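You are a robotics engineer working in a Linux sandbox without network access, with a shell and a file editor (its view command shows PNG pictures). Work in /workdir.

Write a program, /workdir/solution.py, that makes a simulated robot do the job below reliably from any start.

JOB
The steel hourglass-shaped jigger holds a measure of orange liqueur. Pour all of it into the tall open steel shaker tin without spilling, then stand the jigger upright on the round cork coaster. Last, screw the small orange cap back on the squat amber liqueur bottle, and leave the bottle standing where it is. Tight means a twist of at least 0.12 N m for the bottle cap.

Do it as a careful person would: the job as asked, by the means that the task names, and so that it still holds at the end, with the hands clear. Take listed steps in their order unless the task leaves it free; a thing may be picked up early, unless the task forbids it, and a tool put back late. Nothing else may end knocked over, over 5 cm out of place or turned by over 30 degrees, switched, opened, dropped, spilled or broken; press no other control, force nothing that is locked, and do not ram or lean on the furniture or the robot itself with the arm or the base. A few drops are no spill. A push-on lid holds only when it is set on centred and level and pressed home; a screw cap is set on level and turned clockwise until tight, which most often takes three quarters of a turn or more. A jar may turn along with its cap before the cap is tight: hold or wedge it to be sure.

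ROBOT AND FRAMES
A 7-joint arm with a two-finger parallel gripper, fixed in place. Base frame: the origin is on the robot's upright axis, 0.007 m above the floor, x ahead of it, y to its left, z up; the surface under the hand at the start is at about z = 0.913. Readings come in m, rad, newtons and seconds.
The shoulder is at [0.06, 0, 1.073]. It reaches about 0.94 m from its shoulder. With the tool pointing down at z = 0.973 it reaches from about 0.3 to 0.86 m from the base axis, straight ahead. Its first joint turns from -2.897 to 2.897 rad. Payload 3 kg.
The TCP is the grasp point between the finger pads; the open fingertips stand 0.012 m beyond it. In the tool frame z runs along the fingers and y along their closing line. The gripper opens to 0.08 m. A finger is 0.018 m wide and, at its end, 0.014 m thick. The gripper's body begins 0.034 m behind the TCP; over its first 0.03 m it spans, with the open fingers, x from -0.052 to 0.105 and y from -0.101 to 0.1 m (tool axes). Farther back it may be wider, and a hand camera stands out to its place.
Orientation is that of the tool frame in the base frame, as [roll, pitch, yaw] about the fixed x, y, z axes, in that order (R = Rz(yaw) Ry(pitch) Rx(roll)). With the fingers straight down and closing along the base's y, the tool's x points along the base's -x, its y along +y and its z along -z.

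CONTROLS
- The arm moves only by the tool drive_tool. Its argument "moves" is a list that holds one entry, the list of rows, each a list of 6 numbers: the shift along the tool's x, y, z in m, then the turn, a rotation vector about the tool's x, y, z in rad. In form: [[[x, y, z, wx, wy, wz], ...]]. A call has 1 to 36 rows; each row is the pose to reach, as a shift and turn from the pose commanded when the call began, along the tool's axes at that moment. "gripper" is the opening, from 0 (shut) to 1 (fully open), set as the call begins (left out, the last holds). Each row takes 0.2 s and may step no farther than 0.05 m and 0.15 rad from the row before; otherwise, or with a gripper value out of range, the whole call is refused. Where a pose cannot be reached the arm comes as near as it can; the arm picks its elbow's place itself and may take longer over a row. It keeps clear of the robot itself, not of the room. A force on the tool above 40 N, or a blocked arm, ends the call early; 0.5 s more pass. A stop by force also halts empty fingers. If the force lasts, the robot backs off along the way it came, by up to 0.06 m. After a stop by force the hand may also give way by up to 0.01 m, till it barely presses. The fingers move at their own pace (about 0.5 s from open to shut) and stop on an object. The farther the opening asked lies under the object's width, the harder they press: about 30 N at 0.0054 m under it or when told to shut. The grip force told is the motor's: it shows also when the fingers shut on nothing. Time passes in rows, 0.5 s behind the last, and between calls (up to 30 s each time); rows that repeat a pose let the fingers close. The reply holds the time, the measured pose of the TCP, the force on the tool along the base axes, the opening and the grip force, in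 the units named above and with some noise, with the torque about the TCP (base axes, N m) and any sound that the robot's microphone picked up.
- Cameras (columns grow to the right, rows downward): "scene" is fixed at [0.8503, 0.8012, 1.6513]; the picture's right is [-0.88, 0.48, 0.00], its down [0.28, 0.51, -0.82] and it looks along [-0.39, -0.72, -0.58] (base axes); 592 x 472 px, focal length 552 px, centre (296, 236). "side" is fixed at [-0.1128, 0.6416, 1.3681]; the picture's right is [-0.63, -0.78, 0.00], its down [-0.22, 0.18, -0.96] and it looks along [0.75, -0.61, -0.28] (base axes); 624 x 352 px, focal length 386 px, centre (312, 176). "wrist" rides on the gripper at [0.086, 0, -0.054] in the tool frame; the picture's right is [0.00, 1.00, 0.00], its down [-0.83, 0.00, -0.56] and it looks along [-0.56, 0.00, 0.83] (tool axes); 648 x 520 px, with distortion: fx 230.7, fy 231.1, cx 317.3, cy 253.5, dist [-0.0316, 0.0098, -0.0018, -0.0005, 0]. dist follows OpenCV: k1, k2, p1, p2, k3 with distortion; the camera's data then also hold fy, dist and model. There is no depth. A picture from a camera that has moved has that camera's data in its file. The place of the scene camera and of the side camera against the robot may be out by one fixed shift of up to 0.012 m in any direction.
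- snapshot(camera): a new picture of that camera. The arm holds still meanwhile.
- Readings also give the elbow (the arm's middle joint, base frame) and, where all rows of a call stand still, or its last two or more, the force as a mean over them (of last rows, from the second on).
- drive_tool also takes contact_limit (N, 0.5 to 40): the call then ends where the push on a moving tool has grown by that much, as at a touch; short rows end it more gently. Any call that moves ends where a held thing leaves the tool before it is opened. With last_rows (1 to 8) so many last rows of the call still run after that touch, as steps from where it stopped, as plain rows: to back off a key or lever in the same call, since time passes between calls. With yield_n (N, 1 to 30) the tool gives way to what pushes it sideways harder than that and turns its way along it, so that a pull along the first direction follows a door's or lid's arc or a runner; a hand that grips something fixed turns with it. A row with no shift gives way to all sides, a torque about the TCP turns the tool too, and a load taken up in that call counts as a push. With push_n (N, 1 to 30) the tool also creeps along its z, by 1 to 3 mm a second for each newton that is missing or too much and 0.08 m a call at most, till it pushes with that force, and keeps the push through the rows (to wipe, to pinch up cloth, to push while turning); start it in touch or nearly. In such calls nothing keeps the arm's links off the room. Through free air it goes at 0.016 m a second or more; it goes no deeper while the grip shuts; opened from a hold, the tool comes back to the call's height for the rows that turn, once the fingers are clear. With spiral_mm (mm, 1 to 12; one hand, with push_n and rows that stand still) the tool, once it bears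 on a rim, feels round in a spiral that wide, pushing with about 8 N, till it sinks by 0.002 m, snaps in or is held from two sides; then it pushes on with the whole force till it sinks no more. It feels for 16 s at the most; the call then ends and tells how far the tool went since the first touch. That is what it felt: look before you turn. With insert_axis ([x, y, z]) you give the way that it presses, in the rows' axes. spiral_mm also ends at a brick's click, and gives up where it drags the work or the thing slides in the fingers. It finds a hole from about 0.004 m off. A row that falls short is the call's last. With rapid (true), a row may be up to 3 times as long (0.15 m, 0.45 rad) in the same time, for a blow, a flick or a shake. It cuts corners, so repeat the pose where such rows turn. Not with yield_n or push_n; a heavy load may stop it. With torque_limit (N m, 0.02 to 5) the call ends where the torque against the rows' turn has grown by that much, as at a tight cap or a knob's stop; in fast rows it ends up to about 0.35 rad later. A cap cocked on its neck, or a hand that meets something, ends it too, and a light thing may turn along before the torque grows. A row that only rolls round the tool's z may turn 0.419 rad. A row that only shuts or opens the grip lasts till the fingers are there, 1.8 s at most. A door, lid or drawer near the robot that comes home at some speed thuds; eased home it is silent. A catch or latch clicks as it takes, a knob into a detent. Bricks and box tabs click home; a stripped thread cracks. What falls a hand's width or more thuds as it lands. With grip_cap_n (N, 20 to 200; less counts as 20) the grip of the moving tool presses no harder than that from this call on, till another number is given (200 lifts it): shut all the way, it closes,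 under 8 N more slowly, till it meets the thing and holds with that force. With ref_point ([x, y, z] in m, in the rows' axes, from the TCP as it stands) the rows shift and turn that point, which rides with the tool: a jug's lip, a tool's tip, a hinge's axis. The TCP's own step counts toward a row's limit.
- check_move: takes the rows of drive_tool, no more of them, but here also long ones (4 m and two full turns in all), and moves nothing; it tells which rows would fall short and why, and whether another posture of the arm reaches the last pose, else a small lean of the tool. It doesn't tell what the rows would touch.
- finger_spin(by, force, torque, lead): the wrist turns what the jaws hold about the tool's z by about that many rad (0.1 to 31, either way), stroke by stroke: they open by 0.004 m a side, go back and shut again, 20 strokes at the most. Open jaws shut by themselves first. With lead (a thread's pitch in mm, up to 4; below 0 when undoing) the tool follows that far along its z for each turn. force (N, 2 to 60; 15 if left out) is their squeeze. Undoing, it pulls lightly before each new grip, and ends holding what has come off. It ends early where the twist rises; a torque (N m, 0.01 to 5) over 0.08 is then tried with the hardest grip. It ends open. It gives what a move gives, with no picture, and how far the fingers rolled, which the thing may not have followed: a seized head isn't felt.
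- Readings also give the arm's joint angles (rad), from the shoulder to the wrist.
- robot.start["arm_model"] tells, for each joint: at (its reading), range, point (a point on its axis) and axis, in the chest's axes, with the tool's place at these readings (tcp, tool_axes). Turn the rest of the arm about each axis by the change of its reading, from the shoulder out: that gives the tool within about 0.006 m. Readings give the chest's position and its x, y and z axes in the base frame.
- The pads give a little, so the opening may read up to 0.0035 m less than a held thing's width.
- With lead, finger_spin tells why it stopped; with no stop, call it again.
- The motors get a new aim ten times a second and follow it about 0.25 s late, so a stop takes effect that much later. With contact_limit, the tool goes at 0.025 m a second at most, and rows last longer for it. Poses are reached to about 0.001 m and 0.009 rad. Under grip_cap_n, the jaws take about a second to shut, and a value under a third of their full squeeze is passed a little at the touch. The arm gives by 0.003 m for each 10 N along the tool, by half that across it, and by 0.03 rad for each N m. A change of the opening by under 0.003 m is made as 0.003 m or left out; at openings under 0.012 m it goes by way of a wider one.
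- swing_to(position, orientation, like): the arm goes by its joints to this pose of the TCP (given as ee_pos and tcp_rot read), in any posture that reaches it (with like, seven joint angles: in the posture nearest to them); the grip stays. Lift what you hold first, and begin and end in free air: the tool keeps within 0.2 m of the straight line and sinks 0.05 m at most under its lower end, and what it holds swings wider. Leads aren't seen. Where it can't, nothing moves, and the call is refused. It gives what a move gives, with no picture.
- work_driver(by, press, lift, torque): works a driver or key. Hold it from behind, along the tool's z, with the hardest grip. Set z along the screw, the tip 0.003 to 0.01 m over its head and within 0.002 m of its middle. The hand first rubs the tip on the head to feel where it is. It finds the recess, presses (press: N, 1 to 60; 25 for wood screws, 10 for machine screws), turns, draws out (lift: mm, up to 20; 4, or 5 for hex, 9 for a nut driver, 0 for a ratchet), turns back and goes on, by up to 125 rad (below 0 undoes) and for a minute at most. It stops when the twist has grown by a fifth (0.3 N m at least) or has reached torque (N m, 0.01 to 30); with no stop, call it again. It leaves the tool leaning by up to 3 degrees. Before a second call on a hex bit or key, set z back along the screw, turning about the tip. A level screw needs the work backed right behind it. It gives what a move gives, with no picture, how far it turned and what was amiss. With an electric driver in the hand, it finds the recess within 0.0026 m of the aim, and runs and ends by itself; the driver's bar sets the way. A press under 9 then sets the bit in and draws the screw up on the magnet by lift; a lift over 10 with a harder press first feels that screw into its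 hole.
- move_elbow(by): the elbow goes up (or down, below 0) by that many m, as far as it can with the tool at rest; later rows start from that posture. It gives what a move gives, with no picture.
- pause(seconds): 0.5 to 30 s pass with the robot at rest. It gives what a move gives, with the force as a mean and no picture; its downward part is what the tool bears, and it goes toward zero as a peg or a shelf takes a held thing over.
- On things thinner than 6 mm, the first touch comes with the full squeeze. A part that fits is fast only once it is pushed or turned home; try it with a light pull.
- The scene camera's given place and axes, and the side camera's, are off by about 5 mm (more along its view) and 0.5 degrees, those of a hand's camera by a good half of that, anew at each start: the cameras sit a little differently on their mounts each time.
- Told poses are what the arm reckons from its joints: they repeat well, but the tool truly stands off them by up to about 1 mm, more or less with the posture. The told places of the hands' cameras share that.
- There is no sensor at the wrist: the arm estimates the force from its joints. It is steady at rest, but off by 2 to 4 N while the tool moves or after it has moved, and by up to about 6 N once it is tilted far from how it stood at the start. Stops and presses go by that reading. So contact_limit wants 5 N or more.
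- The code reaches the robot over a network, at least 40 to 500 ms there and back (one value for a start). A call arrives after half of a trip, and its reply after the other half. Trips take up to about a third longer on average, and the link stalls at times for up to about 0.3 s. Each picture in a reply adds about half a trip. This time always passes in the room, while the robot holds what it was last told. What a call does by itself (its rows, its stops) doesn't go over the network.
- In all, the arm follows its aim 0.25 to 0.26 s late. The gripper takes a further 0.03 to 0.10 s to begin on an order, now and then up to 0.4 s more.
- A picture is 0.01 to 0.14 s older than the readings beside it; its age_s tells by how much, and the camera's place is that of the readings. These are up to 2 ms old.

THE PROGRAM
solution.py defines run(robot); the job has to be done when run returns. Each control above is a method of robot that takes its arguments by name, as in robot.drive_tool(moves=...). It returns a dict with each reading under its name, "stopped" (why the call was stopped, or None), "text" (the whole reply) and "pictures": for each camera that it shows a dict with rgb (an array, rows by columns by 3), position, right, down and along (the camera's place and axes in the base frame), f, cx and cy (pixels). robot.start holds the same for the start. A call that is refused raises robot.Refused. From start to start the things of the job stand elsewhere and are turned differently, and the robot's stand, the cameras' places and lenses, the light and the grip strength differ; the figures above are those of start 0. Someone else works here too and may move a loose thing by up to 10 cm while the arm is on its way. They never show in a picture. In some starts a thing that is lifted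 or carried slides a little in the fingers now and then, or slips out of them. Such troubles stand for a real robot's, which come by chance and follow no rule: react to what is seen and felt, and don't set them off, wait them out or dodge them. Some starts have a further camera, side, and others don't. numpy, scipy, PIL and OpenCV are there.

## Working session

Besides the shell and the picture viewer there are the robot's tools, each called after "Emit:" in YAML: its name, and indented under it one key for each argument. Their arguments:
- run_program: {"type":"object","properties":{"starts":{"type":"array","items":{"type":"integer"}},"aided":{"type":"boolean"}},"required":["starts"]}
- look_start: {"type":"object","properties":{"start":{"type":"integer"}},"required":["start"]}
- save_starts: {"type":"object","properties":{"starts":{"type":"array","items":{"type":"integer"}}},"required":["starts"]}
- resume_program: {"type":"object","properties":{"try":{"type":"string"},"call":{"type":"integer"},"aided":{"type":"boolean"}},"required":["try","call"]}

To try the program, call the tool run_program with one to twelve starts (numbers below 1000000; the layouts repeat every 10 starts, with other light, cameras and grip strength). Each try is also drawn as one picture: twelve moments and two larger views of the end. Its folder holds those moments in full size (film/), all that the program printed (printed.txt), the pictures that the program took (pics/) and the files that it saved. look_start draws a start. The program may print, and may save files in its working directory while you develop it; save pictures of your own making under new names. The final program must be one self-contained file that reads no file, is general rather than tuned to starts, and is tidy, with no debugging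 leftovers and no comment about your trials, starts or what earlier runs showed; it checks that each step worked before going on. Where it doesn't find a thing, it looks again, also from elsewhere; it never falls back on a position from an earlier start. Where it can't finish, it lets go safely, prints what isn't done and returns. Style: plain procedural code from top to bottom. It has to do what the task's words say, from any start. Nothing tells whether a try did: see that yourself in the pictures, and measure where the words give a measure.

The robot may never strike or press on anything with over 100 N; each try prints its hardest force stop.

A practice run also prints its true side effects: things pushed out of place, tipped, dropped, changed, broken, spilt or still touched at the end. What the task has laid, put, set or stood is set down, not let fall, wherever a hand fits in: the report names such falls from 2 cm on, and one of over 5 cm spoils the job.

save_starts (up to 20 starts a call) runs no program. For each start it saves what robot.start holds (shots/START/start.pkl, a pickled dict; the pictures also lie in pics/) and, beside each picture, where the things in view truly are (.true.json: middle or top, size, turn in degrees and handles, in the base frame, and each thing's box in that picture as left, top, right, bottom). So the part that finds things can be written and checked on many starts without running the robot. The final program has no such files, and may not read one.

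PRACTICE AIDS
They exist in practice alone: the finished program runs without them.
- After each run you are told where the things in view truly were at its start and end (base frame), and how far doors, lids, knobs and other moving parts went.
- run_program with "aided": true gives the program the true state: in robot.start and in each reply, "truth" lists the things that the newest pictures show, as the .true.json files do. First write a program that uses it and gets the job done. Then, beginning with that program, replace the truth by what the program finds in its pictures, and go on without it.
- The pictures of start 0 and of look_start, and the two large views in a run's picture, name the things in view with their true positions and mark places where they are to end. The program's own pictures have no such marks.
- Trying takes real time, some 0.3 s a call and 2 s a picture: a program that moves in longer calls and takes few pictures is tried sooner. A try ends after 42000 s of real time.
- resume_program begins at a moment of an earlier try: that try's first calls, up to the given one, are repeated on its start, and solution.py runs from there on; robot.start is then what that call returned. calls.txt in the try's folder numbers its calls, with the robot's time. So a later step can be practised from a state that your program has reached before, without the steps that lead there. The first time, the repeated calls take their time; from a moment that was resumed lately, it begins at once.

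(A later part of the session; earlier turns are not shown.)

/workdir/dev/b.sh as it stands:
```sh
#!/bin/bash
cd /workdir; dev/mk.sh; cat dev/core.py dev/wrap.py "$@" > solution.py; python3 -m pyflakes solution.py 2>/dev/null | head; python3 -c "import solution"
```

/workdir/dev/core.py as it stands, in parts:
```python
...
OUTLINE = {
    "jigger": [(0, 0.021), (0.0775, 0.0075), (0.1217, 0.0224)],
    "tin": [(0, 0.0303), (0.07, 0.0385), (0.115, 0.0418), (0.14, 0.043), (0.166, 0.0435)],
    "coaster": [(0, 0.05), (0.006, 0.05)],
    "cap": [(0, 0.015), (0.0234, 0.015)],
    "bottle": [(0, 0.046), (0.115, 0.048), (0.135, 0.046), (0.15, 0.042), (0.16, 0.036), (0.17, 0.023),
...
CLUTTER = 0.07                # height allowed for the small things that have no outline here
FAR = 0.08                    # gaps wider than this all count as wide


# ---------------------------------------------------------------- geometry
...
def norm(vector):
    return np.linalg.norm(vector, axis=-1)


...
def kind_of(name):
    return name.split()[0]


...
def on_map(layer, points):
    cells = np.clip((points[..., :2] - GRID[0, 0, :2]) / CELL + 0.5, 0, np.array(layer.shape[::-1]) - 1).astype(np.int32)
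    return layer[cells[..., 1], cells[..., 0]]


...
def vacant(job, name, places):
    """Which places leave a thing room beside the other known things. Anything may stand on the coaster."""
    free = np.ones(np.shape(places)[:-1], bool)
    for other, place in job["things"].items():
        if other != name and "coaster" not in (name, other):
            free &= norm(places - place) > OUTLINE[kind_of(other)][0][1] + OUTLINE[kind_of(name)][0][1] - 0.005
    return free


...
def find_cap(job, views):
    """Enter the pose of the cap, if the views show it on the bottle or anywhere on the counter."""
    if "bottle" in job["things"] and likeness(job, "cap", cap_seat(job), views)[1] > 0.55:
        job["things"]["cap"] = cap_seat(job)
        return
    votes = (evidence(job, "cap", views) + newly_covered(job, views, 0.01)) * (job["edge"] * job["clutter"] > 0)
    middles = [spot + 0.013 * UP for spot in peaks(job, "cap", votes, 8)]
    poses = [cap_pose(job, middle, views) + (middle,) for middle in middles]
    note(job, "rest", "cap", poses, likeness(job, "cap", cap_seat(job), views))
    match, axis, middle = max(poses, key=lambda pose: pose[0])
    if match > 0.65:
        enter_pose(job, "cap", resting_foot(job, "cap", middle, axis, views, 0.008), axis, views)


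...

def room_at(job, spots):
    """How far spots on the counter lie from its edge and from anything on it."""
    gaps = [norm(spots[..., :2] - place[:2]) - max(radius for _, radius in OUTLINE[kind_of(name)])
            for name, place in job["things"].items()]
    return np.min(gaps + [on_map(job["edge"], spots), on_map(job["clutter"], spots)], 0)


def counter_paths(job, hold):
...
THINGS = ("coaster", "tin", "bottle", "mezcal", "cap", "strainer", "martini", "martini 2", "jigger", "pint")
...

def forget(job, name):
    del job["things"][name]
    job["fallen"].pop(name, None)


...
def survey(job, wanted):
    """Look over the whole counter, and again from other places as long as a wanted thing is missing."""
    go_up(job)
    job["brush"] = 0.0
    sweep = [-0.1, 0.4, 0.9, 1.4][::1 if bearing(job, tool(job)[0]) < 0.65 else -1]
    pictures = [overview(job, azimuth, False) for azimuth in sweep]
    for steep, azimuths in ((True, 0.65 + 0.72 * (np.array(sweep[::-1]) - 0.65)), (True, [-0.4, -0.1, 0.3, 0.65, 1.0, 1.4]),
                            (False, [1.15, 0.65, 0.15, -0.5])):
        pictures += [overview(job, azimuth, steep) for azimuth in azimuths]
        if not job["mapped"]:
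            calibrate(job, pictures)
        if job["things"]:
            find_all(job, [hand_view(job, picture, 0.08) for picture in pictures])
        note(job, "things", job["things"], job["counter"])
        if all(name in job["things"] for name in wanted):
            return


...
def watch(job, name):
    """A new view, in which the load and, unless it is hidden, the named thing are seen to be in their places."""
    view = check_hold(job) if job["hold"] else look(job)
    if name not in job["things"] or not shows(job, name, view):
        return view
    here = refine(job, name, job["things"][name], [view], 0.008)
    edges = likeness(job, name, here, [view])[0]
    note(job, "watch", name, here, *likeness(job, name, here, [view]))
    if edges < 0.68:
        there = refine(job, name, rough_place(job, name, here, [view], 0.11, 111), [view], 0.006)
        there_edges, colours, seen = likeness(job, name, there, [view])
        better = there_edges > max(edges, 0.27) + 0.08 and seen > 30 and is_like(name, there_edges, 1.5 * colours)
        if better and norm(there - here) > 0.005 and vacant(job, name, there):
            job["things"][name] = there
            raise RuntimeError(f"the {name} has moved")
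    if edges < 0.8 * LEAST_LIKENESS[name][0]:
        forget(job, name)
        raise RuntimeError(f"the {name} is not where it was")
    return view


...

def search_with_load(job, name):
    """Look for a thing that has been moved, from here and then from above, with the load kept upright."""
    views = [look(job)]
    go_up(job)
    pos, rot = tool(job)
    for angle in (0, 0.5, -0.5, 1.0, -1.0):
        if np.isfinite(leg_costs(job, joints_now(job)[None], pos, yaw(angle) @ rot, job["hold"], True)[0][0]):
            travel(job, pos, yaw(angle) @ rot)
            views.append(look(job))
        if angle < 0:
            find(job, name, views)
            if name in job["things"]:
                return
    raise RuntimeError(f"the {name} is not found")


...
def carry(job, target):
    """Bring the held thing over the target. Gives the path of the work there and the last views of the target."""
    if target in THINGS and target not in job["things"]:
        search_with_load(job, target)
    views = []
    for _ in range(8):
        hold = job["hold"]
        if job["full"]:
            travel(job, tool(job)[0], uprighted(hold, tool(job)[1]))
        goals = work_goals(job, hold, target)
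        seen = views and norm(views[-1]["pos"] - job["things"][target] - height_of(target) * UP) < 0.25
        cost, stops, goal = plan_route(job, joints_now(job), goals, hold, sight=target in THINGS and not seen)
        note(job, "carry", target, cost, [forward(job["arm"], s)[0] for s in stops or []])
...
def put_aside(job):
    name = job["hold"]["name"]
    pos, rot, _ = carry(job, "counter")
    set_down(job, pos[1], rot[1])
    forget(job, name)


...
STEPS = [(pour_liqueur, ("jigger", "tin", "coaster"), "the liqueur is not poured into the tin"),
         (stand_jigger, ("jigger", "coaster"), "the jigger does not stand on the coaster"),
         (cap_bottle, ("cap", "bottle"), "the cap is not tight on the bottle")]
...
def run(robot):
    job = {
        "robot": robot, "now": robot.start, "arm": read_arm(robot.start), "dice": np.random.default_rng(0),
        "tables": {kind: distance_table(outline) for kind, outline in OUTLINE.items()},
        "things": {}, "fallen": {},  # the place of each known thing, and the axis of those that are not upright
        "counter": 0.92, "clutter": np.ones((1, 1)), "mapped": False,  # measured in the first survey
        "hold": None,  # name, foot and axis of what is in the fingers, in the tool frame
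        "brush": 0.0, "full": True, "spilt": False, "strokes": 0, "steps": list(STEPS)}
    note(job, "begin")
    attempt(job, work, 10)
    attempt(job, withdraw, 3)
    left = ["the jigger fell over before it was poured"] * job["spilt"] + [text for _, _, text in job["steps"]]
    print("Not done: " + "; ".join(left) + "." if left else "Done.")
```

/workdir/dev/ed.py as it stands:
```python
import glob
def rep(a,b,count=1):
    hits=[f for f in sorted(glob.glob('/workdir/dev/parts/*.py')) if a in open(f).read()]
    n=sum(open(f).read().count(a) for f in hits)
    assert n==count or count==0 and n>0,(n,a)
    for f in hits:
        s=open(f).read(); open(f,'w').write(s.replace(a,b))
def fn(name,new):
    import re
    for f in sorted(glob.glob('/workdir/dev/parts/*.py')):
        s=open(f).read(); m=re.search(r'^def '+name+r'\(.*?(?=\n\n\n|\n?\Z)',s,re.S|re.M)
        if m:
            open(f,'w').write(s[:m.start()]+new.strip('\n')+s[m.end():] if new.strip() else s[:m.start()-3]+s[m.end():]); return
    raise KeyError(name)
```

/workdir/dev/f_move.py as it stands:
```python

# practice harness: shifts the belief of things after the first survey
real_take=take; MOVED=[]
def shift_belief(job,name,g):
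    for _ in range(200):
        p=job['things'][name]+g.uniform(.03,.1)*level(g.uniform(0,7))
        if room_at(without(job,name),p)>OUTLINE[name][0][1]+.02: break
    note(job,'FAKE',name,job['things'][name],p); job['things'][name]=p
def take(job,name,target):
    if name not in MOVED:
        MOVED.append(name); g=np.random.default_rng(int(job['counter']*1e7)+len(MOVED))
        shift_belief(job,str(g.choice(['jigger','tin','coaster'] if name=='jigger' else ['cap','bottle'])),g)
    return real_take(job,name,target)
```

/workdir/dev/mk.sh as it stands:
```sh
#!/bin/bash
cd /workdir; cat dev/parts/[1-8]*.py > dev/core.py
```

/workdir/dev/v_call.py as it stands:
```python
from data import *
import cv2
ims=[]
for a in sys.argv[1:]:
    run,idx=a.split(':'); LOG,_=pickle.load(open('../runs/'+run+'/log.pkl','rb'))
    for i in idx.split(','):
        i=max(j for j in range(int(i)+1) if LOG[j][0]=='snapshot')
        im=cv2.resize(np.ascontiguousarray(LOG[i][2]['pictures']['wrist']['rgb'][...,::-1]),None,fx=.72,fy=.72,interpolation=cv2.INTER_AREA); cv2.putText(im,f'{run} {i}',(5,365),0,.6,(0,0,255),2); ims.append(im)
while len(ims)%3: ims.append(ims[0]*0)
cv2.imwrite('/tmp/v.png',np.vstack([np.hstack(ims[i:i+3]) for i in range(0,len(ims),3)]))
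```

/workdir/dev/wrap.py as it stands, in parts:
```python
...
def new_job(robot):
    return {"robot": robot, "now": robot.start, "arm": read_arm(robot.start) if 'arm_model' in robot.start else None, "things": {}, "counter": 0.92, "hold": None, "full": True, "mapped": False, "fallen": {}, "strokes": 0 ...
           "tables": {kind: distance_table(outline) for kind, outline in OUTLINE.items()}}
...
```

```bash
cd /workdir/dev; export OMP_NUM_THREADS=1 OPENBLAS_NUM_THREADS=1; cat > p.py <<'E'
from ed import *
fn('search_with_load','')
rep('''        forget(job, name)
        raise RuntimeError(f"the {name} is not where it was")''','''        job["lost"] = name
        raise RuntimeError(f"the {name} is not where it was")''')
rep('''    if target in THINGS and target not in job["things"]:
        search_with_load(job, target)
''','''    if target == job["lost"]:
        put_aside(job)
        raise RuntimeError(f"the {target} has to be looked for with an empty hand")
''')
rep('''    job["brush"] = 0.0
''','''    job["brush"], job["lost"] = 0.0, None
''')
fn('room_at','''
def room_at(job, spots):
    """How far spots on the counter lie from its edge, from anything on it and from where a lost thing may be."""
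    gaps = [norm(spots[..., :2] - place[:2]) - max(radius for _, radius in OUTLINE[kind_of(name)])
            - MOVED * (name == job["lost"]) for name, place in job["things"].items()]
    return np.min(gaps + [on_map(job["edge"], spots), on_map(job["clutter"], spots)], 0)
''')
rep('''FAR = 0.08                    # gaps wider than this all count as wide
''','''FAR = 0.08                    # gaps wider than this all count as wide
MOVED = 0.11                  # someone may move a thing by up to this much
''')
rep('[view], 0.11, 111)','[view], MOVED, 111)')
rep('''    """Which places leave a thing room beside the other known things. Anything may stand on the coaster."""
    free = np.ones(np.shape(places)[:-1], bool)
''','''    """Which places lie on the counter and leave a thing room beside the others. Anything may be on the coaster."""
    free = on_map(job["edge"], places) > 0
''')
rep('''* (job["edge"] * job["clutter"] > 0)''','''* (job["clutter"] > 0)''')
rep('''        "things": {}, "fallen": {},  # the place of each known thing, and the axis of those that are not upright
        "counter": 0.92, "clutter": np.ones((1, 1)), "mapped": False,  # measured in the first survey
        "hold": None,  # name, foot and axis of what is in the fingers, in the tool frame
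        "brush": 0.0, "full": True, "spilt": False, "strokes": 0, "steps": list(STEPS)}''','''        "mapped": False, "counter": 0.92, "edge": np.ones((1, 1)), "clutter": np.ones((1, 1)),  # till the survey
        "things": {},  # the place of each known thing
        "fallen": {},  # the axis of each thing that is not upright
        "lost": None,  # the thing that was missed in its place
        "hold": None,  # name, foot, axis and width of what is in the fingers, in the tool frame
        "brush": 0.0,  # how far the hand may brush the neighbours of a thing in a tight spot
        "full": True, "spilt": False, "strokes": 0, "steps": list(STEPS)}''')
E
python3 p.py; sed -i 's/"clutter": np.ones((1, 1)),$/"clutter": np.ones((1, 1)), "edge": np.ones((1, 1)), "lost": None, "brush": 0.0,/' wrap.py
cat > f_rim.py <<'E'

# practice harness: the full jigger is first taken by its rim and put down anew
real_plan_grip=plan_grip; real_pitches=grip_pitches; FIRST=[2]
def plan_grip(job,name,target):
    FIRST[0]-=1
    if FIRST[0]==1: return None
    return real_plan_grip(job,name,target)
def grip_pitches(name,axis,target):
    if FIRST[0]==0: return {1.57:0.0,1.3:0.0,1.83:0.0}
    return real_pitches(name,axis,target)
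E
./b.sh dev/f_rim.py dev/f_move.py
```

```text
(no output)
```

Emit:
run_program:
  starts: [70,77,62,63]
  aided: true

```text
start 70: the program ran to its end; ended at 23 s after 19 calls; force stops 0; side effects: none; picture: runs/026_start70/film.png
truly, at the start (base frame, m): jigger middle [0.756, 0.281, 0.984], turned -111.0 degrees; shaker tin middle [0.602, 0.198, 1.006], turned 163.0 degrees; coaster top [0.427, 0.254, 0.929], turned 160.0 degrees; orange liqueur bottle middle [0.747, -0.028, 1.032], turned -75.0 degrees
truly, at the end (base frame, m): jigger middle [0.756, 0.281, 0.984], turned -111.0 degrees; shaker tin middle [0.602, 0.198, 1.006], turned 163.0 degrees; coaster top [0.427, 0.254, 0.929], turned 160.0 degrees; orange liqueur bottle middle [0.747, -0.028, 1.032], turned -75.0 degrees; bottle pourer middle [0.865, 0.039, 1.296], turned -135.0 degrees; mezcal bottle middle [0.865, 0.039, 1.098], turned -135.0 degrees
in min
    return _wrapreduction(a, np.minimum, 'min', axis, None, out,
                          keepdims=keepdims, initial=initial, where=where)
    return ufunc.reduce(obj, axis, dtype, out, **passkwargs)
           ~~~~~~~~~~~~^^^^^^^^^^^^^^^^^^^^^^^^^^^^^^^^^^^^^
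ValueError: setting an array element with a sequence. The requested array has an inhomogeneous shape after 1 dimensions. The detected shape was (11,) + inhomogeneous part.

start 77: the program ran to its end; ended at 24 s after 18 calls; force stops 0; side effects: none; picture: runs/026_start77/film.png
truly, at the start (base frame, m): jigger middle [0.36, 0.468, 0.985], turned 94.0 degrees; shaker tin middle [0.689, 0.241, 1.007], turned 43.0 degrees; coaster top [0.407, 0.604, 0.93], turned -94.0 degrees; orange liqueur bottle middle [0.378, 0.294, 1.033], turned 65.0 degrees
truly, at the end (base frame, m): jigger middle [0.36, 0.468, 0.985], turned 94.0 degrees; shaker tin middle [0.689, 0.241, 1.007], turned 43.0 degrees; coaster top [0.407, 0.604, 0.93], turned -94.0 degrees; orange liqueur bottle middle [0.378, 0.294, 1.033], turned 65.0 degrees
in min
    return _wrapreduction(a, np.minimum, 'min', axis, None, out,
                          keepdims=keepdims, initial=initial, where=where)
    return ufunc.reduce(obj, axis, dtype, out, **passkwargs)
           ~~~~~~~~~~~~^^^^^^^^^^^^^^^^^^^^^^^^^^^^^^^^^^^^^
ValueError: setting an array element with a sequence. The requested array has an inhomogeneous shape after 1 dimensions. The detected shape was (11,) + inhomogeneous part.

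start 62: the program ran to its end; ended at 23 s after 19 calls; force stops 0; side effects: none; picture: runs/026_start62/film.png
truly, at the start (base frame, m): jigger middle [0.656, 0.132, 0.989], turned 29.0 degrees; shaker tin middle [0.683, 0.297, 1.011], turned -41.0 degrees; coaster top [0.472, 0.363, 0.934], turned -136.0 degrees; orange liqueur bottle middle [0.784, 0.18, 1.037], turned -81.0 degrees
truly, at the end (base frame, m): jigger middle [0.656, 0.132, 0.989], turned 29.0 degrees; shaker tin middle [0.683, 0.297, 1.011], turned -41.0 degrees; coaster top [0.472, 0.363, 0.934], turned -136.0 degrees; orange liqueur bottle middle [0.784, 0.18, 1.037], turned -81.0 degrees; martini glass middle [0.412, 0.522, 1.01], turned 115.0 degrees
in min
    return _wrapreduction(a, np.minimum, 'min', axis, None, out,
                          keepdims=keepdims, initial=initial, where=where)
    return ufunc.reduce(obj, axis, dtype, out, **passkwargs)
           ~~~~~~~~~~~~^^^^^^^^^^^^^^^^^^^^^^^^^^^^^^^^^^^^^
ValueError: setting an array element with a sequence. The requested array has an inhomogeneous shape after 1 dimensions. The detected shape was (11,) + inhomogeneous part.

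start 63: the program ran to its end; ended at 22 s after 19 calls; force stops 0; side effects: none; picture: runs/026_start63/film.png
truly, at the start (base frame, m): jigger middle [0.636, 0.068, 0.975], turned -145.0 degrees; shaker tin middle [0.853, 0.293, 0.997], turned -165.0 degrees; coaster top [0.468, 0.213, 0.92], turned -84.0 degrees; orange liqueur bottle middle [0.735, -0.056, 1.023], turned 113.0 degrees
truly, at the end (base frame, m): jigger middle [0.636, 0.068, 0.975], turned -145.0 degrees; shaker tin middle [0.853, 0.293, 0.997], turned -165.0 degrees; coaster top [0.468, 0.213, 0.92], turned -84.0 degrees; orange liqueur bottle middle [0.735, -0.056, 1.023], turned 113.0 degrees; bottle pourer middle [0.868, 0.019, 1.287], turned -134.0 degrees; mezcal bottle middle [0.868, 0.019, 1.089], turned -134.0 degrees
in min
    return _wrapreduction(a, np.minimum, 'min', axis, None, out,
                          keepdims=keepdims, initial=initial, where=where)
    return ufunc.reduce(obj, axis, dtype, out, **passkwargs)
           ~~~~~~~~~~~~^^^^^^^^^^^^^^^^^^^^^^^^^^^^^^^^^^^^^
ValueError: setting an array element with a sequence. The requested array has an inhomogeneous shape after 1 dimensions. The detected shape was (11,) + inhomogeneous part.
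```

```bash
cd /workdir/dev; sed -i 's/MOVED/FAKED/g' f_move.py; ./b.sh dev/f_rim.py dev/f_move.py
```

```text
(no output)
```

Emit:
run_program:
  starts: [70,77,62,63]
  aided: true

```text
start 70: the program ran to its end; ended at 738 s after 482 calls; force stops 0; side effects: none; picture: runs/027_start70/film.png
truly, at the start (base frame, m): jigger middle [0.756, 0.281, 0.984], turned -111.0 degrees; shaker tin middle [0.602, 0.198, 1.006], turned 163.0 degrees; coaster top [0.427, 0.254, 0.929], turned 160.0 degrees; orange liqueur bottle middle [0.747, -0.028, 1.032], turned -75.0 degrees
truly, at the end (base frame, m): jigger middle [0.426, 0.256, 0.99], turned -34.0 degrees; shaker tin middle [0.602, 0.198, 1.006], turned 163.0 degrees; coaster top [0.427, 0.254, 0.929], turned 160.0 degrees; orange liqueur bottle middle [0.746, -0.027, 1.032], turned -74.0 degrees; bottle cap middle [0.746, -0.027, 1.133], turned -7.0 degrees; bottle pourer middle [0.865, 0.039, 1.296], turned -135.0 degrees
Trouble: the jigger was awkward to take and has been put down anew.
Trouble: the cap has moved.
Done.

start 77: the program ran to its end; ended at 811 s after 511 calls; force stops 0; side effects: spilled 5 ml or g; something was spilt; picture: runs/027_start77/film.png
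truly, at the start (base frame, m): jigger middle [0.36, 0.468, 0.985], turned 94.0 degrees; shaker tin middle [0.689, 0.241, 1.007], turned 43.0 degrees; coaster top [0.407, 0.604, 0.93], turned -94.0 degrees; orange liqueur bottle middle [0.378, 0.294, 1.033], turned 65.0 degrees
truly, at the end (base frame, m): jigger middle [0.41, 0.605, 0.991], turned 131.0 degrees; shaker tin middle [0.689, 0.241, 1.007], turned 43.0 degrees; coaster top [0.407, 0.604, 0.93], turned -94.0 degrees; orange liqueur bottle middle [0.38, 0.294, 1.033], turned 66.0 degrees; bottle pourer middle [0.524, 0.161, 1.297], turned -178.0 degrees; bottle cap middle [0.38, 0.294, 1.134], turned -44.0 degrees; mezcal bottle middle [0.524, 0.161, 1.099], turned -178.0 degrees
Trouble: the jigger is not in the fingers.
Trouble: the bottle has moved.
Done.

start 62: the program ran to its end; ended at 854 s after 573 calls; force stops 0; side effects: none; picture: runs/027_start62/film.png
truly, at the start (base frame, m): jigger middle [0.656, 0.132, 0.989], turned 29.0 degrees; shaker tin middle [0.683, 0.297, 1.011], turned -41.0 degrees; coaster top [0.472, 0.363, 0.934], turned -136.0 degrees; orange liqueur bottle middle [0.784, 0.18, 1.037], turned -81.0 degrees
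truly, at the end (base frame, m): jigger middle [0.468, 0.362, 0.995], turned -2.0 degrees; shaker tin middle [0.683, 0.297, 1.011], turned -41.0 degrees; coaster top [0.472, 0.363, 0.934], turned -136.0 degrees; orange liqueur bottle middle [0.784, 0.183, 1.037], turned -79.0 degrees; bottle cap middle [0.784, 0.183, 1.137], turned 77.0 degrees; bottle pourer middle [0.895, 0.108, 1.3], turned -135.0 degrees
Trouble: the jigger was awkward to take and has been put down anew.
Trouble: the cap has moved.
Done.

start 63: the program ran to its end; ended at 702 s after 468 calls; force stops 0; side effects: none; picture: runs/027_start63/film.png
truly, at the start (base frame, m): jigger middle [0.636, 0.068, 0.975], turned -145.0 degrees; shaker tin middle [0.853, 0.293, 0.997], turned -165.0 degrees; coaster top [0.468, 0.213, 0.92], turned -84.0 degrees; orange liqueur bottle middle [0.735, -0.056, 1.023], turned 113.0 degrees
truly, at the end (base frame, m): jigger middle [0.463, 0.214, 0.981], turned -129.0 degrees; shaker tin middle [0.853, 0.293, 0.997], turned -165.0 degrees; coaster top [0.468, 0.213, 0.92], turned -84.0 degrees; orange liqueur bottle middle [0.734, -0.057, 1.023], turned 115.0 degrees; bottle pourer middle [0.868, 0.019, 1.287], turned -134.0 degrees; bottle cap middle [0.734, -0.057, 1.124], turned -7.0 degrees
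Trouble: the jigger was awkward to take and has been put down anew.
Trouble: the bottle has moved.
Done.
```

```bash
cd /workdir; grep -v ' twist \| find ' runs/027_start77/notes.txt | cut -c1-250 | sed -n '2,40p'; cat dev/calls.py; for s in 70 62 63; do grep -m3 ' hold ' runs/027_start$s/notes.txt; done
```

```text
18 t=24 things {'coaster': array([0.4069, 0.6015, 0.9235]), 'tin': array([0.6903, 0.2397, 0.9236]), 'bottle': array([0.3785, 0.2928, 0.9236]), 'mezcal': array([0.5229, 0.1598, 0.9236]), 'cap': array([0.5793, 0.4886, 0.9235]), 'strainer': array([0.588
18 t=24 FAKE tin [0.6903 0.2397 0.9236] [0.6612 0.2708 0.9236] 
18 t=24 grip jigger 2.19 2.74 1.57 [-0.0078 -0.0233  0.9997  1.945   0.021   1.2085 -3.2557] 
18 t=24 grip jigger 2.24 2.78 1.57 [ 0.7659 -0.0114  0.233   1.9429  0.0029  1.2106  0.0491] 
18 t=24 grip jigger 2.25 2.69 1.57 [ 0.1936 -0.0182  0.801   1.9451  0.0137  1.2084 -2.9511] 
22 t=48 watch jigger [0.3583 0.4663 0.9233] 0.63 0.97 94.00 TRUE [0.36, 0.468, 0.985] 0
24 t=52 watch jigger [0.3607 0.4666 0.9233] 0.48 0.98 162.00 TRUE [0.36, 0.468, 0.985] 0
24 t=52 shift jigger [0.3587 0.4661 0.9212] [-0.0013 -0.0008 -0.0021] [0. 0. 1.] TRUE [0.36, 0.468, 0.985] 0
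26 t=56 watch jigger [0.3583 0.4659 0.9214] 0.58 0.96 162.00 TRUE [0.36, 0.468, 0.985] 0
26 t=56 shift jigger [0.3586 0.4663 0.9218] [-0.0001  0.0002  0.0006] [0. 0. 1.] TRUE [0.36, 0.468, 0.985] 0
28 t=59 watch jigger [0.3583 0.4666 0.9223] 0.52 0.92 163.00 TRUE [0.36, 0.468, 0.985] 0
28 t=59 shift jigger [0.3588 0.4668 0.9226] [0.0002 0.0005 0.0008] [0. 0. 1.] TRUE [0.36, 0.468, 0.985] 0
30 t=61 watch jigger [0.3573 0.4648 0.922 ] 0.52 0.95 163.00 TRUE [0.36, 0.468, 0.985] 0
33 t=66 hold jigger [-0.0022  0.      0.1206] [ 0.003  0.    -1.   ] 0.43 0.15 0.39 0.041 TRUE [0.359, 0.468, 0.985] 0
34 t=66 STOPPED stopped in row 7: the held thing left the tool; the commanded pose is now the measured one 
34 t=69 TROUBLE the jigger is not in the fingers 
58 t=106 gone tin (0.0047 0.30 703.00) 
58 t=106 gone cap (0.79 0.97 919.00) 
58 t=106 rest cap ((0.93 [0. 0. 1.] [0.579  0.49   0.9366]) (0.53 [0.9848 0.1736 0.    ] [0.5615 0.4795 0.9366]) (0.60 [-0. -0. -1.] [ 0.677  -0.119   0.9366]) (0.46 [-0.9848 -0.1736  0.    ] [0.579  0.469  0.9366]) (0.0402 [0.5   0.866 0.   ] [0.337
58 t=106 things {'coaster': array([0.407 , 0.6022, 0.9235]), 'bottle': array([0.3786, 0.2934, 0.9236]), 'mezcal': array([0.5231, 0.1603, 0.9236]), 'strainer': array([0.5883, 0.6265, 0.9231]), 'martini': array([0.5788, 0.7983, 0.9227]), 'martini 2': a
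58 t=106 grip jigger 5.16 6.01 0.22 [ 1.4623  0.4762 -0.0041  1.7162 -1.0468  1.8659 -0.807 ] 
58 t=106 grip jigger 5.25 7.67 0.22 [ 0.8783  0.5985  0.7311  1.6911 -1.2965  2.1192 -0.714 ] 
58 t=106 grip jigger 5.28 6.03 0.22 [ 1.429   0.7054 -0.0301  1.3387 -0.908   2.117  -0.8201] 
60 t=122 REFUSED swing_to it found no way there; nothing moved 
63 t=127 watch jigger [0.3575 0.4716 0.9231] 0.47 0.98 99.00 TRUE [0.357, 0.472, 0.985] 0
65 t=130 watch jigger [0.3573 0.4721 0.9231] 0.44 0.98 100.00 TRUE [0.357, 0.472, 0.985] 0
67 t=134 watch jigger [0.3573 0.4723 0.9229] 0.54 0.92 163.00 TRUE [0.357, 0.472, 0.985] 0
67 t=134 shift jigger [0.3577 0.4719 0.922 ] [ 0.0003  0.0001 -0.0012] [0. 0. 1.] TRUE [0.357, 0.472, 0.985] 0
69 t=138 watch jigger [0.3589 0.4711 0.9214] 0.53 0.91 161.00 TRUE [0.357, 0.472, 0.985] 0
69 t=138 shift jigger [0.3589 0.4712 0.9214] [ 0.0012 -0.0007 -0.0006] [0. 0. 1.] TRUE [0.357, 0.472, 0.985] 0
71 t=141 watch jigger [0.358  0.4711 0.9212] 0.45 0.90 115.00 TRUE [0.357, 0.472, 0.985] 0
71 t=141 shift jigger [0.3588 0.4713 0.9214] [-0.0001  0.0001  0.0001] [0. 0. 1.] TRUE [0.357, 0.472, 0.985] 0
73 t=143 watch jigger [0.3583 0.4717 0.9217] 0.46 0.89 107.00 TRUE [0.357, 0.472, 0.985] 0
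76 t=147 hold jigger [-0.071   0.0001  0.0161] [ 0.9739  0.     -0.2268] 0.37 0.16 0.34 0.0184 TRUE [0.357, 0.473, 0.985] 0
78 t=150 hold jigger [-0.071   0.0001  0.0161] [ 0.9739  0.     -0.2268] 0.37 0.37 0.34 0.0184 TRUE [0.357, 0.473, 1.015] 0
78 t=150 carry tin 7.00 ([0.5709 0.4118 1.1135] [0.6848 0.3176 1.1921]) 
80 t=156 hold jigger [-0.0716  0.0001  0.0101] [ 0.9848  0.     -0.1739] 0.33 0.29 0.28 0.0184 TRUE [0.57, 0.412, 1.103] 1
80 t=156 watch tin [0.6908 0.237  0.9225] 0.87 0.91 83.88 TRUE [0.689, 0.241, 1.007] 0
82 t=161 hold jigger [-0.0725  0.      0.0083] [ 0.9895  0.     -0.1443] 0.36 0.16 0.28 0.0182 TRUE [0.685, 0.318, 1.179] 2
from data import *
LOG,NOTES=pickle.load(open(sys.argv[1]+'/log.pkl','rb'))
a,b=int(sys.argv[2]),int(sys.argv[3])
for i,(n,k,r,st) in list(enumerate(LOG))[a:b]:
    if n=='snapshot' or 'ee_pos' not in r: continue
    o={x:(np.round(y,3).tolist() if not isinstance(y,str) else y) for x,y in k.items() if x not in('moves','like','position','orientation')}
    m=k.get('moves'); extra=[l for l in r['text'].split('\n') if l.split(':')[0] not in('time_s','ee_pos','tcp_rot','contact_force','mean force','ft_torque','opening','grasp_force','joint angles','elbow','chest position','chest axes') and not l.startswith('joints allow')]
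    print(i,n[:5],r['time_s'],(len(m[0]),np.round(m[0][-1],3).tolist()) if m else '',o or '',r['ee_pos'],'F',r['contact_force'],'T',r['ft_torque'],r['opening'],r['grasp_force'],np.round(r['joint angles'],2).tolist() if len(sys.argv)>4 else '',' | '.join(extra)[:260])
33 t=62 hold jigger [-0.0264  0.0006  0.1146] [ 0.2377  0.     -0.9713] 0.36 0.12 0.31 0.0412 TRUE [0.756, 0.281, 0.985] 1
35 t=65 hold jigger [-0.0264  0.0004  0.1147] [ 0.2377  0.     -0.9713] 0.35 0.35 0.31 0.0412 TRUE [0.756, 0.281, 1.015] 1
38 t=71 hold jigger [-0.0247  0.      0.1148] [ 0.228   0.     -0.9737] 0.23 0.20 0.26 0.0412 TRUE [0.768, 0.182, 1.01] 2
36 t=68 hold jigger [-0.0303 -0.0004  0.1137] [ 0.2764  0.     -0.9611] 0.38 0.23 0.32 0.0419 TRUE [0.656, 0.132, 0.989] 0
38 t=71 hold jigger [-0.0258 -0.0001  0.1133] [ 0.2513  0.     -0.9679] 0.36 0.30 0.31 0.0419 TRUE [0.656, 0.132, 1.018] 0
40 t=76 hold jigger [-0.0251 -0.0003  0.1132] [ 0.2474  0.     -0.9689] 0.35 0.27 0.34 0.0419 TRUE [0.535, 0.162, 1.029] 1
36 t=69 hold jigger [-0.0024  0.      0.1201] [ 0.009  0.    -1.   ] 0.40 0.16 0.37 0.0409 TRUE [0.636, 0.068, 0.975] 0
38 t=72 hold jigger [ 0.0023 -0.0001  0.1195] [-0.031   0.     -0.9995] 0.33 0.29 0.36 0.0409 TRUE [0.636, 0.068, 1.005] 0
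40 t=76 hold jigger [-0.006   0.0004  0.1202] [ 0.049   0.     -0.9988] 0.32 0.28 0.32 0.0409 TRUE [0.724, 0.143, 1.0] 0
```

```bash
cd /workdir/dev; python3 calls.py ../runs/027_start77 27 38; python3 calls.py ../runs/027_start63 32 44;  python3 v_call.py 027_start77:30,33 027_start63:36
```

```text
27 drive 59.2 (7, [0.0, -0.0, 0.032, -0.006, -0.001, 0.0]) {'contact_limit': 15} [0.3585, 0.4657, 1.0423] F [-0.6, 0.9, 1.3] T [-0.03, -0.04, -0.07] 0.06 0.2  
29 drive 61.4 (3, [0.001, -0.001, -0.001, 0.002, 0.005, 0.0]) {'contact_limit': 15} [0.358, 0.467, 1.0436] F [-0.7, 0.2, 0.1] T [0.01, -0.19, -0.06] 0.06 0.0  
31 drive 63.7 (4, [0.0, 0.0, 0.0, 0.0, 0.0, 0.0]) {'gripper': 0.688} [0.3581, 0.467, 1.0436] F [-0.8, 0.3, 0.1] T [0.0, -0.18, -0.04] 0.055 0.1  
32 drive 66.0 (6, [0.0, 0.0, 0.0, 0.0, 0.0, 0.0]) {'gripper': 0.0, 'grip_cap_n': 60} [0.358, 0.4671, 1.0436] F [-0.8, 0.5, -0.1] T [0.02, -0.16, -0.06] 0.041 38.1  
34 drive 68.8 (7, [0.0, 0.0, -0.03, 0.0, 0.0, 0.0])  [0.3585, 0.4669, 1.0743] F [-0.5, -0.1, -3.1] T [0.03, -0.35, 0.17] 0.0 18.7  stopped in row 7: the held thing left the tool; the commanded pose is now the measured one
35 pause 71.5  {'seconds': 2} [0.3585, 0.4669, 1.0743] F [-0.6, -0.1, -3.2] T [0.04, -0.35, 0.18] 0.0 18.5  
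36 drive 73.3 (4, [0.0, 0.0, 0.0, 0.0, 0.0, 0.0]) {'gripper': 1.0} [0.3585, 0.4669, 1.0743] F [-0.5, -0.1, -3.2] T [0.04, -0.33, 0.17] 0.08 0.2  
37 drive 76.8 (12, [-0.07, -0.007, -0.23, -0.0, 0.022, 0.038])  [0.303, 0.4203, 1.3036] F [0.0, 0.2, -1.6] T [0.09, 0.0, 0.18] 0.08 0.0  
32 drive 64.9 (3, [0.0, 0.0, -0.0, 0.004, -0.001, 0.004]) {'contact_limit': 15} [0.6367, 0.0663, 1.0327] F [0.5, 0.6, 0.6] T [0.06, 0.16, -0.01] 0.0601 0.1  
34 drive 66.8 (4, [0.0, 0.0, 0.0, 0.0, 0.0, 0.0]) {'gripper': 0.688} [0.6367, 0.0662, 1.0327] F [0.6, 0.8, 0.5] T [0.04, 0.16, -0.01] 0.0551 0.0  
35 drive 68.8 (6, [0.0, 0.0, 0.0, 0.0, 0.0, 0.0]) {'gripper': 0.0, 'grip_cap_n': 60} [0.6367, 0.0662, 1.0327] F [0.8, 0.9, 0.5] T [0.03, 0.18, 0.0] 0.0409 32.6  
37 drive 71.5 (7, [0.0, 0.0, -0.03, 0.0, 0.0, 0.0])  [0.637, 0.0663, 1.0632] F [1.2, 0.0, 0.7] T [0.05, 0.14, -0.08] 0.0409 33.1  
39 drive 76.1 (10, [0.038, 0.11, 0.005, 0.001, 0.0, -0.021])  [0.7248, 0.1418, 1.0572] F [0.1, -0.4, -1.1] T [0.08, -0.01, -0.1] 0.0409 32.5  
41 drive 78.1 (3, [-0.001, 0.0, 0.015, -0.005, 0.004, 0.007])  [0.7257, 0.1414, 1.0429] F [0.3, 0.6, 0.0] T [-0.1, 0.08, 0.06] 0.0409 33.0  
43 drive 81.6 (18, [-0.0, -0.0, 0.023, 0.002, -0.002, -0.001]) {'contact_limit': 6} [0.7261, 0.1411, 1.0327] F [0.5, 0.1, 0.5] T [-0.01, 0.12, -0.06] 0.0409 33.2  stopped in row 11: the force on the tool changed by as much as was asked; the commanded pose now lies on the row's line, as far along as the tool got
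```

View /tmp/v.png

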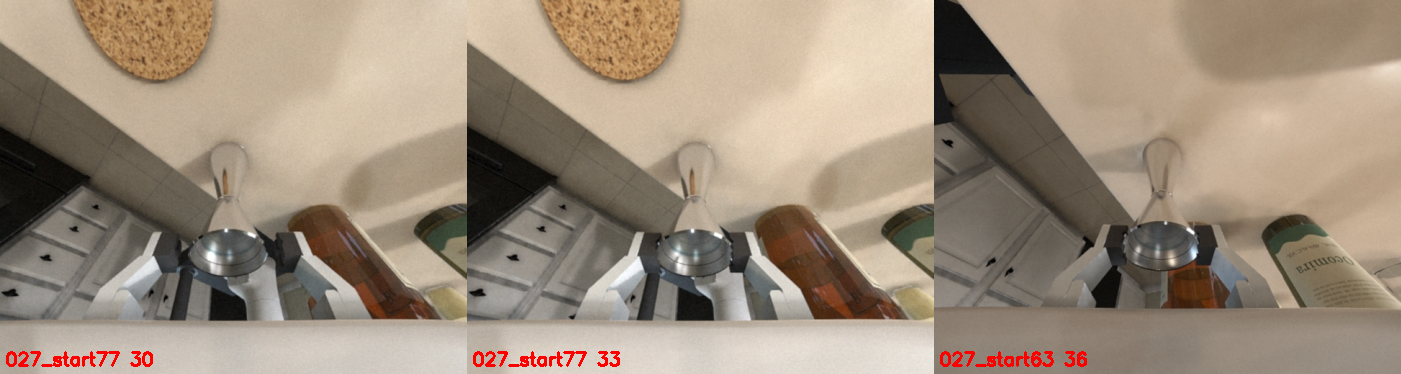

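```bash
cd /workdir/dev; cat stats.py; python3 stats.py '02[457]_*' 2>&1 | cut -c1-220
```

```text
from data import *
for run in sorted(sum([glob.glob('../runs/'+a) for a in sys.argv[1:]],[])):
    LOG,NOTES=pickle.load(open(run+'/log.pkl','rb')); A=[a for i,a in NOTES]
    tw=[(a[1],a[2]) for a in A if a[0]=='twist']; w=[a for a in A if a[0]=='watch']
    k=[i for i,a in NOTES if a[0]=='carry' and a[1]=='coaster']; h=[a for i,a in NOTES if a[0]=='hold' and k and i<=k[0]]
    low={n:min((round(float(a[3]),2),round(float(a[4]),2)) for a in w if a[1]==n) for n in {a[1] for a in w}}
    print(run[8:],'base %.3f'%np.mean([t for s,t in tw if s<12]),tw[-1][0] if tw else '',np.round([t for s,t in tw[-5:]],2),'sunk',[round(float(a[1][2])*1e3) for a in A if a[0]=='sunk'],'pours',sum(a[0]=='carry' and a[1]=='tin' for a in A),'empty %.2f/%.2f'%(h[-1][4],h[-1][6]) if h else '',' '.join(f'{n[:3]}{v[0]}/{v[1]}' for n,v in sorted(low.items())))
numpy/_core/fromnumeric.py:3860: RuntimeWarning: Mean of empty slice.
  return _methods._mean(a, axis=axis, dtype=dtype,
numpy/_core/_methods.py:144: RuntimeWarning: invalid value encountered in scalar divide
  ret = ret.dtype.type(ret / rcount)
024_start70 base 0.021 16 [0.03 0.05 0.1  0.16 0.22] sunk [-15] pours 1 empty 0.50/0.35 bot0.7/0.88 cap0.72/0.96 coa0.64/0.97 jig0.41/0.5 tin0.58/0.97
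024_start71 base 0.029 15 [0.03 0.01 0.02 0.1  0.18] sunk [-15] pours 1 empty 0.38/0.27 bot0.64/0.95 cap0.67/0.49 coa0.67/0.97 jig0.5/0.98 tin0.8/0.94
024_start72 base 0.009 15 [ 0.05 -0.    0.05  0.11  0.19] sunk [-15] pours 1 empty 0.37/0.29 bot0.63/0.95 cap0.69/0.96 coa0.81/0.89 jig0.37/0.98 tin0.84/0.97
024_start73 base 0.018 16 [0.03 0.   0.05 0.12 0.17] sunk [-15] pours 1 empty 0.40/0.33 bot0.6/0.91 cap0.67/0.72 coa0.72/0.86 jig0.31/0.98 tin0.75/0.94
024_start74 base 0.016 15 [-0.    0.02  0.08  0.12  0.17] sunk [-16] pours 1 empty 0.36/0.26 bot0.52/0.98 cap0.68/0.92 coa0.71/0.97 jig0.4/0.98 tin0.81/0.55
024_start75 base 0.027 16 [0.02 0.04 0.07 0.14 0.15] sunk [-15] pours 1 empty 0.38/0.28 bot0.66/0.5 cap0.68/0.8 coa0.74/0.96 jig0.35/0.98 tin0.71/0.97
024_start76 base 0.031 16 [0.03 0.04 0.09 0.16 0.21] sunk [-16] pours 1 empty 0.37/0.26 bot0.7/0.73 cap0.65/0.61 coa0.64/0.86 jig0.44/0.97 tin0.76/0.96
024_start77 base 0.016 16 [-0.02  0.03  0.06  0.11  0.19] sunk [-16] pours 1 empty 0.45/0.35 bot0.6/0.96 cap0.69/0.35 coa0.63/0.96 jig0.31/0.97 tin0.79/0.87
024_start78 base 0.018 16 [-0.01  0.02  0.05  0.12  0.18] sunk [-16] pours 2 empty 0.38/0.26 bot0.66/0.81 cap0.72/0.64 coa0.74/0.91 jig0.35/0.63 tin0.78/0.96
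024_start79 base 0.016 16 [ 0.05 -0.04  0.02  0.11  0.18] sunk [-16] pours 1 empty 0.42/0.30 bot0.75/0.97 cap0.64/0.96 coa0.68/0.98 jig0.47/0.5 tin0.8/0.97
024_start80 base 0.025 16 [0.02 0.04 0.07 0.17 0.22] sunk [-15] pours 1 empty 0.53/0.31 bot0.55/0.88 cap0.71/0.95 coa0.64/0.91 jig0.41/0.5 tin0.73/0.97
024_start81 base 0.021 17 [0.03 0.02 0.09 0.16 0.22] sunk [-17] pours 1 empty 0.40/0.30 bot0.59/0.94 cap0.7/0.97 coa0.67/0.94 jig0.55/0.92 tin0.77/0.96
025_start70 base nan  [] sunk [] pours 1 empty 0.51/0.36 coa0.04/0.23 jig0.42/0.98 tin0.64/0.97
025_start71 base 0.027 15 [0.03 0.03 0.05 0.1  0.18] sunk [-16] pours 2 empty 0.38/0.29 bot0.18/0.63 cap0.67/0.43 coa0.64/0.98 jig0.51/0.92 tin0.24/0.56
025_start72 base 0.019 15 [-0.    0.06  0.06  0.12  0.21] sunk [-18] pours 2 empty 0.35/0.24 bot0.26/0.61 cap0.65/0.32 coa0.79/0.94 jig0.38/0.98 tin-0.0/0.39
025_start73 base 0.022 15 [0.02 0.02 0.08 0.1  0.18] sunk [-17] pours 2 empty 0.39/0.30 bot0.48/0.84 cap0.04/0.02 coa0.73/0.85 jig0.37/0.98 tin0.05/0.03
025_start74 base 0.015 15 [0.01 0.03 0.11 0.16 0.18] sunk [-15] pours 1 empty 0.42/0.33 bot0.57/0.98 cap0.2/0.02 coa0.02/0.27 jig0.45/0.91 tin0.84/0.88
025_start75 base 0.026 16 [0.05 0.05 0.12 0.16 0.17] sunk [-22] pours 1 empty 0.39/0.30 bot0.49/0.98 cap0.7/0.79 coa0.07/0.65 jig0.23/0.5 tin0.76/0.96
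025_start76 base 0.020 16 [0.05 0.04 0.08 0.13 0.19] sunk [-16] pours 1 empty 0.36/0.26 bot0.13/0.02 cap0.7/0.95 coa0.14/0.65 jig0.42/0.95 tin0.78/0.96
025_start77 base 0.016 15 [0.04 0.02 0.06 0.13 0.19] sunk [-16] pours 1 empty 0.41/0.34 bot0.65/0.91 cap0.01/0.02 coa0.07/0.03 jig0.41/0.5 tin0.79/0.92
025_start78 base 0.021 15 [0.03 0.02 0.04 0.12 0.19] sunk [-15] pours 1 empty 0.35/0.23 bot0.7/0.9 cap0.26/0.02 coa0.04/0.48 jig0.23/0.34 tin0.68/0.97
025_start79 base 0.021 16 [ 0.   -0.01  0.07  0.14  0.2 ] sunk [-16] pours 1 empty 0.39/0.31 bot0.67/0.98 cap0.03/0.02 coa0.04/0.8 jig0.22/0.5 tin0.72/0.97
027_start62 base 0.019 15 [0.05 0.01 0.04 0.12 0.18] sunk [-21] pours 1 empty 0.34/0.23 bot0.63/0.78 cap0.02/0.02 coa0.72/0.92 jig0.4/0.96 tin0.82/0.95
027_start63 base 0.003 15 [0.06 0.04 0.03 0.12 0.19] sunk [-16] pours 1 empty 0.40/0.30 bot0.22/0.81 cap0.75/0.97 coa0.74/0.84 jig0.4/0.97 tin0.79/0.96
027_start70 base 0.005 15 [0.05 0.02 0.06 0.11 0.18] sunk [-15] pours 1 empty 0.50/0.34 bot0.72/0.97 cap0.01/0.02 coa0.63/0.9 jig0.25/0.98 tin0.65/0.97
027_start77 base 0.026 17 [0.05 0.01 0.07 0.09 0.19] sunk [-16] pours 2 empty 0.43/0.33 bot0.09/0.01 cap0.69/0.3 coa0.72/0.96 jig0.44/0.98 tin0.84/0.82
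```

```bash
cd /workdir; for r in 025_start79 025_start75 025_start78 027_start70; do grep -n 'watch jigger.*\] 0\.2' runs/$r/notes.txt | cut -c1-200; done; grep -B3 -A6 'sunk' runs/025_start75/notes.txt | cut -c1-200;  grep -B3 -A6 'sunk' runs/027_start62/notes.txt | cut -c1-200; grep ' carry tin\| hold jig' runs/024_start78/notes.txt | cut -c1-200 | head -20
```

```text
45:66 t=126 watch jigger [0.4063 0.2757 0.9195] 0.22 0.50 155.00 TRUE [0.413, 0.279, 0.978] 10
57:101 t=189 watch jigger [0.4048 0.27   0.9196] 0.28 0.50 163.00 TRUE [0.413, 0.279, 0.978] 10
59:103 t=193 watch jigger [0.4032 0.2733 0.9151] 0.24 0.50 161.00 TRUE [0.413, 0.279, 0.978] 10
61:105 t=196 watch jigger [0.4062 0.274  0.9144] 0.24 0.50 109.34 TRUE [0.413, 0.279, 0.978] 10
63:107 t=198 watch jigger [0.4062 0.2779 0.9132] 0.24 0.50 144.00 TRUE [0.413, 0.279, 0.978] 10
48:68 t=130 watch jigger [0.5259 0.3194 0.924 ] 0.23 0.50 164.00 TRUE [0.575, 0.323, 0.941] 91
20:26 t=71 watch jigger [0.5347 0.3976 0.9262] 0.23 0.34 117.00 TRUE [0.535, 0.398, 0.988] 0
17:22 t=46 watch jigger [0.757  0.2801 0.923 ] 0.25 0.98 123.00 TRUE [0.756, 0.281, 0.984] 0
219 t=397 shift bottle [0.8377 0.238  0.9255] [0.002  0.0003 0.0057] [0. 0. 1.] TRUE [0.836, 0.238, 1.028] 0
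221 t=400 STOPPED stopped in row 20: the force on the tool changed by as much as was asked; the commanded pose now lies on the row's line, as far along as the tool got 
222 t=404 STOPPED stopped in row 6: the force on the tool changed by as much as was asked; the commanded pose now lies on the row's line, as far along as the tool got 
222 t=406 sunk [-0.      0.0006 -0.0217] 
223 t=406 hold cap [-0.0074  0.      0.0156] [ 0.3598  0.     -0.933 ] 0.59 0.45 0.59 0.0308 TRUE [0.837, 0.238, 1.133] 0
229 t=416 twist 0 0.0347 
232 t=420 watch cap [0.8374 0.2383 1.1221] 0.77 0.81 111.00 TRUE [0.837, 0.238, 1.133] 0
232 t=420 shift cap [0.8374 0.2383 1.1221] [0.0008 0.     0.0002] [0. 0. 1.] TRUE [0.837, 0.238, 1.133] 0
232 t=420 cap [-0.0011 -0.0006 -0.0025] TRUE [0.837, 0.238, 1.133] -68.0 rel 155.0 tilt 0
240 t=433 twist 1 0.0373 
185 t=331 shift bottle [0.7852 0.1791 0.9327] [ 0.0015 -0.0009  0.0049] [0. 0. 1.] TRUE [0.784, 0.18, 1.037] 0
187 t=333 STOPPED stopped in row 20: the force on the tool changed by as much as was asked; the commanded pose now lies on the row's line, as far along as the tool got 
188 t=338 STOPPED stopped in row 5: the force on the tool changed by as much as was asked; the commanded pose now lies on the row's line, as far along as the tool got 
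188 t=339 sunk [-0.0006 -0.0001 -0.0207] 
189 t=339 hold cap [-0.0061 -0.0004  0.0168] [ 0.3288  0.     -0.9444] 0.61 0.55 0.61 0.031 TRUE [0.785, 0.179, 1.142] 0
195 t=349 twist 0 0.0151 
198 t=353 watch cap [0.785  0.1794 1.1303] 0.77 0.54 110.00 TRUE [0.785, 0.179, 1.142] 0
198 t=353 shift cap [0.785  0.1794 1.1303] [0.0003 0.0003 0.0007] [0. 0. 1.] TRUE [0.785, 0.179, 1.142] 0
198 t=353 cap [-0.0011  0.0003 -0.0019] TRUE [0.785, 0.179, 1.142] -82.0 rel 210.0 tilt 0
206 t=366 twist 1 -0.0424 
37 t=87 hold jigger [-0.0721 -0.0001  0.0177] [ 0.9764  0.     -0.2161] 0.35 0.30 0.29 0.0185 
39 t=90 hold jigger [-0.072  -0.0001  0.0186] [ 0.9746  0.     -0.2239] 0.35 0.32 0.29 0.0185 
39 t=90 carry tin 6.02 ([0.4735 0.2648 1.2137] [0.4701 0.1953 1.1457] [0.3797 0.1359 1.1759] [0.5739 0.202  1.1939] [0.5944 0.2191 1.1661] [0.7203 0.2727 1.1972]) 
41 t=98 hold jigger [-0.0725 -0.0001  0.0155] [ 0.9835  0.     -0.1808] 0.35 -0.0589 0.22 0.0185 
43 t=102 hold jigger [-0.0732  0.0004  0.012 ] [ 0.99    0.     -0.1413] 0.26 0.19 0.25 0.0185 
45 t=106 hold jigger [-0.0725 -0.0001  0.0122] [ 0.9876  0.     -0.1571] 0.34 0.28 0.35 0.0185 
47 t=111 hold jigger [-0.0729 -0.0001  0.0097] [ 0.9931  0.     -0.1175] 0.40 0.12 0.31 0.0182 
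48 t=113 carry tin 3.93 ([0.6059 0.2441 1.2155] [0.7124 0.2586 1.1963]) 
50 t=119 hold jigger [-0.0729 -0.0001  0.0099] [ 0.9931  0.     -0.1175] 0.40 0.39 0.33 0.0182 
52 t=123 hold jigger [-0.073  -0.0001  0.01  ] [ 0.9931  0.     -0.1175] 0.42 0.41 0.34 0.0182 
54 t=127 hold jigger [-0.073  0.     0.01 ] [ 0.9931  0.     -0.1175] 0.35 0.34 0.28 0.0182 
58 t=142 hold jigger [-0.0726 -0.0001  0.0113] [ 0.9905  0.     -0.1373] 0.38 0.36 0.26 0.0182 
60 t=149 hold jigger [-0.0729  0.      0.0081] [ 0.9958  0.     -0.0916] 0.42 0.0169 0.33 0.018 
62 t=153 hold jigger [-0.073   0.      0.0069] [ 0.997   0.     -0.0777] 0.50 0.48 0.41 0.018 
64 t=156 hold jigger [-0.073   0.      0.0068] [ 0.9971  0.     -0.0757] 0.47 0.41 0.36 0.018 
66 t=159 hold jigger [-0.0732 -0.0003  0.0067] [ 0.9974  0.     -0.0717] 0.48 0.44 0.38 0.018 
68 t=162 hold jigger [-0.073   0.      0.0097] [ 0.9944  0.     -0.1056] 0.46 0.44 0.37 0.018 
70 t=165 hold jigger [-0.0729  0.      0.0081] [ 0.9958  0.     -0.0916] 0.46 0.46 0.38 0.018 
```

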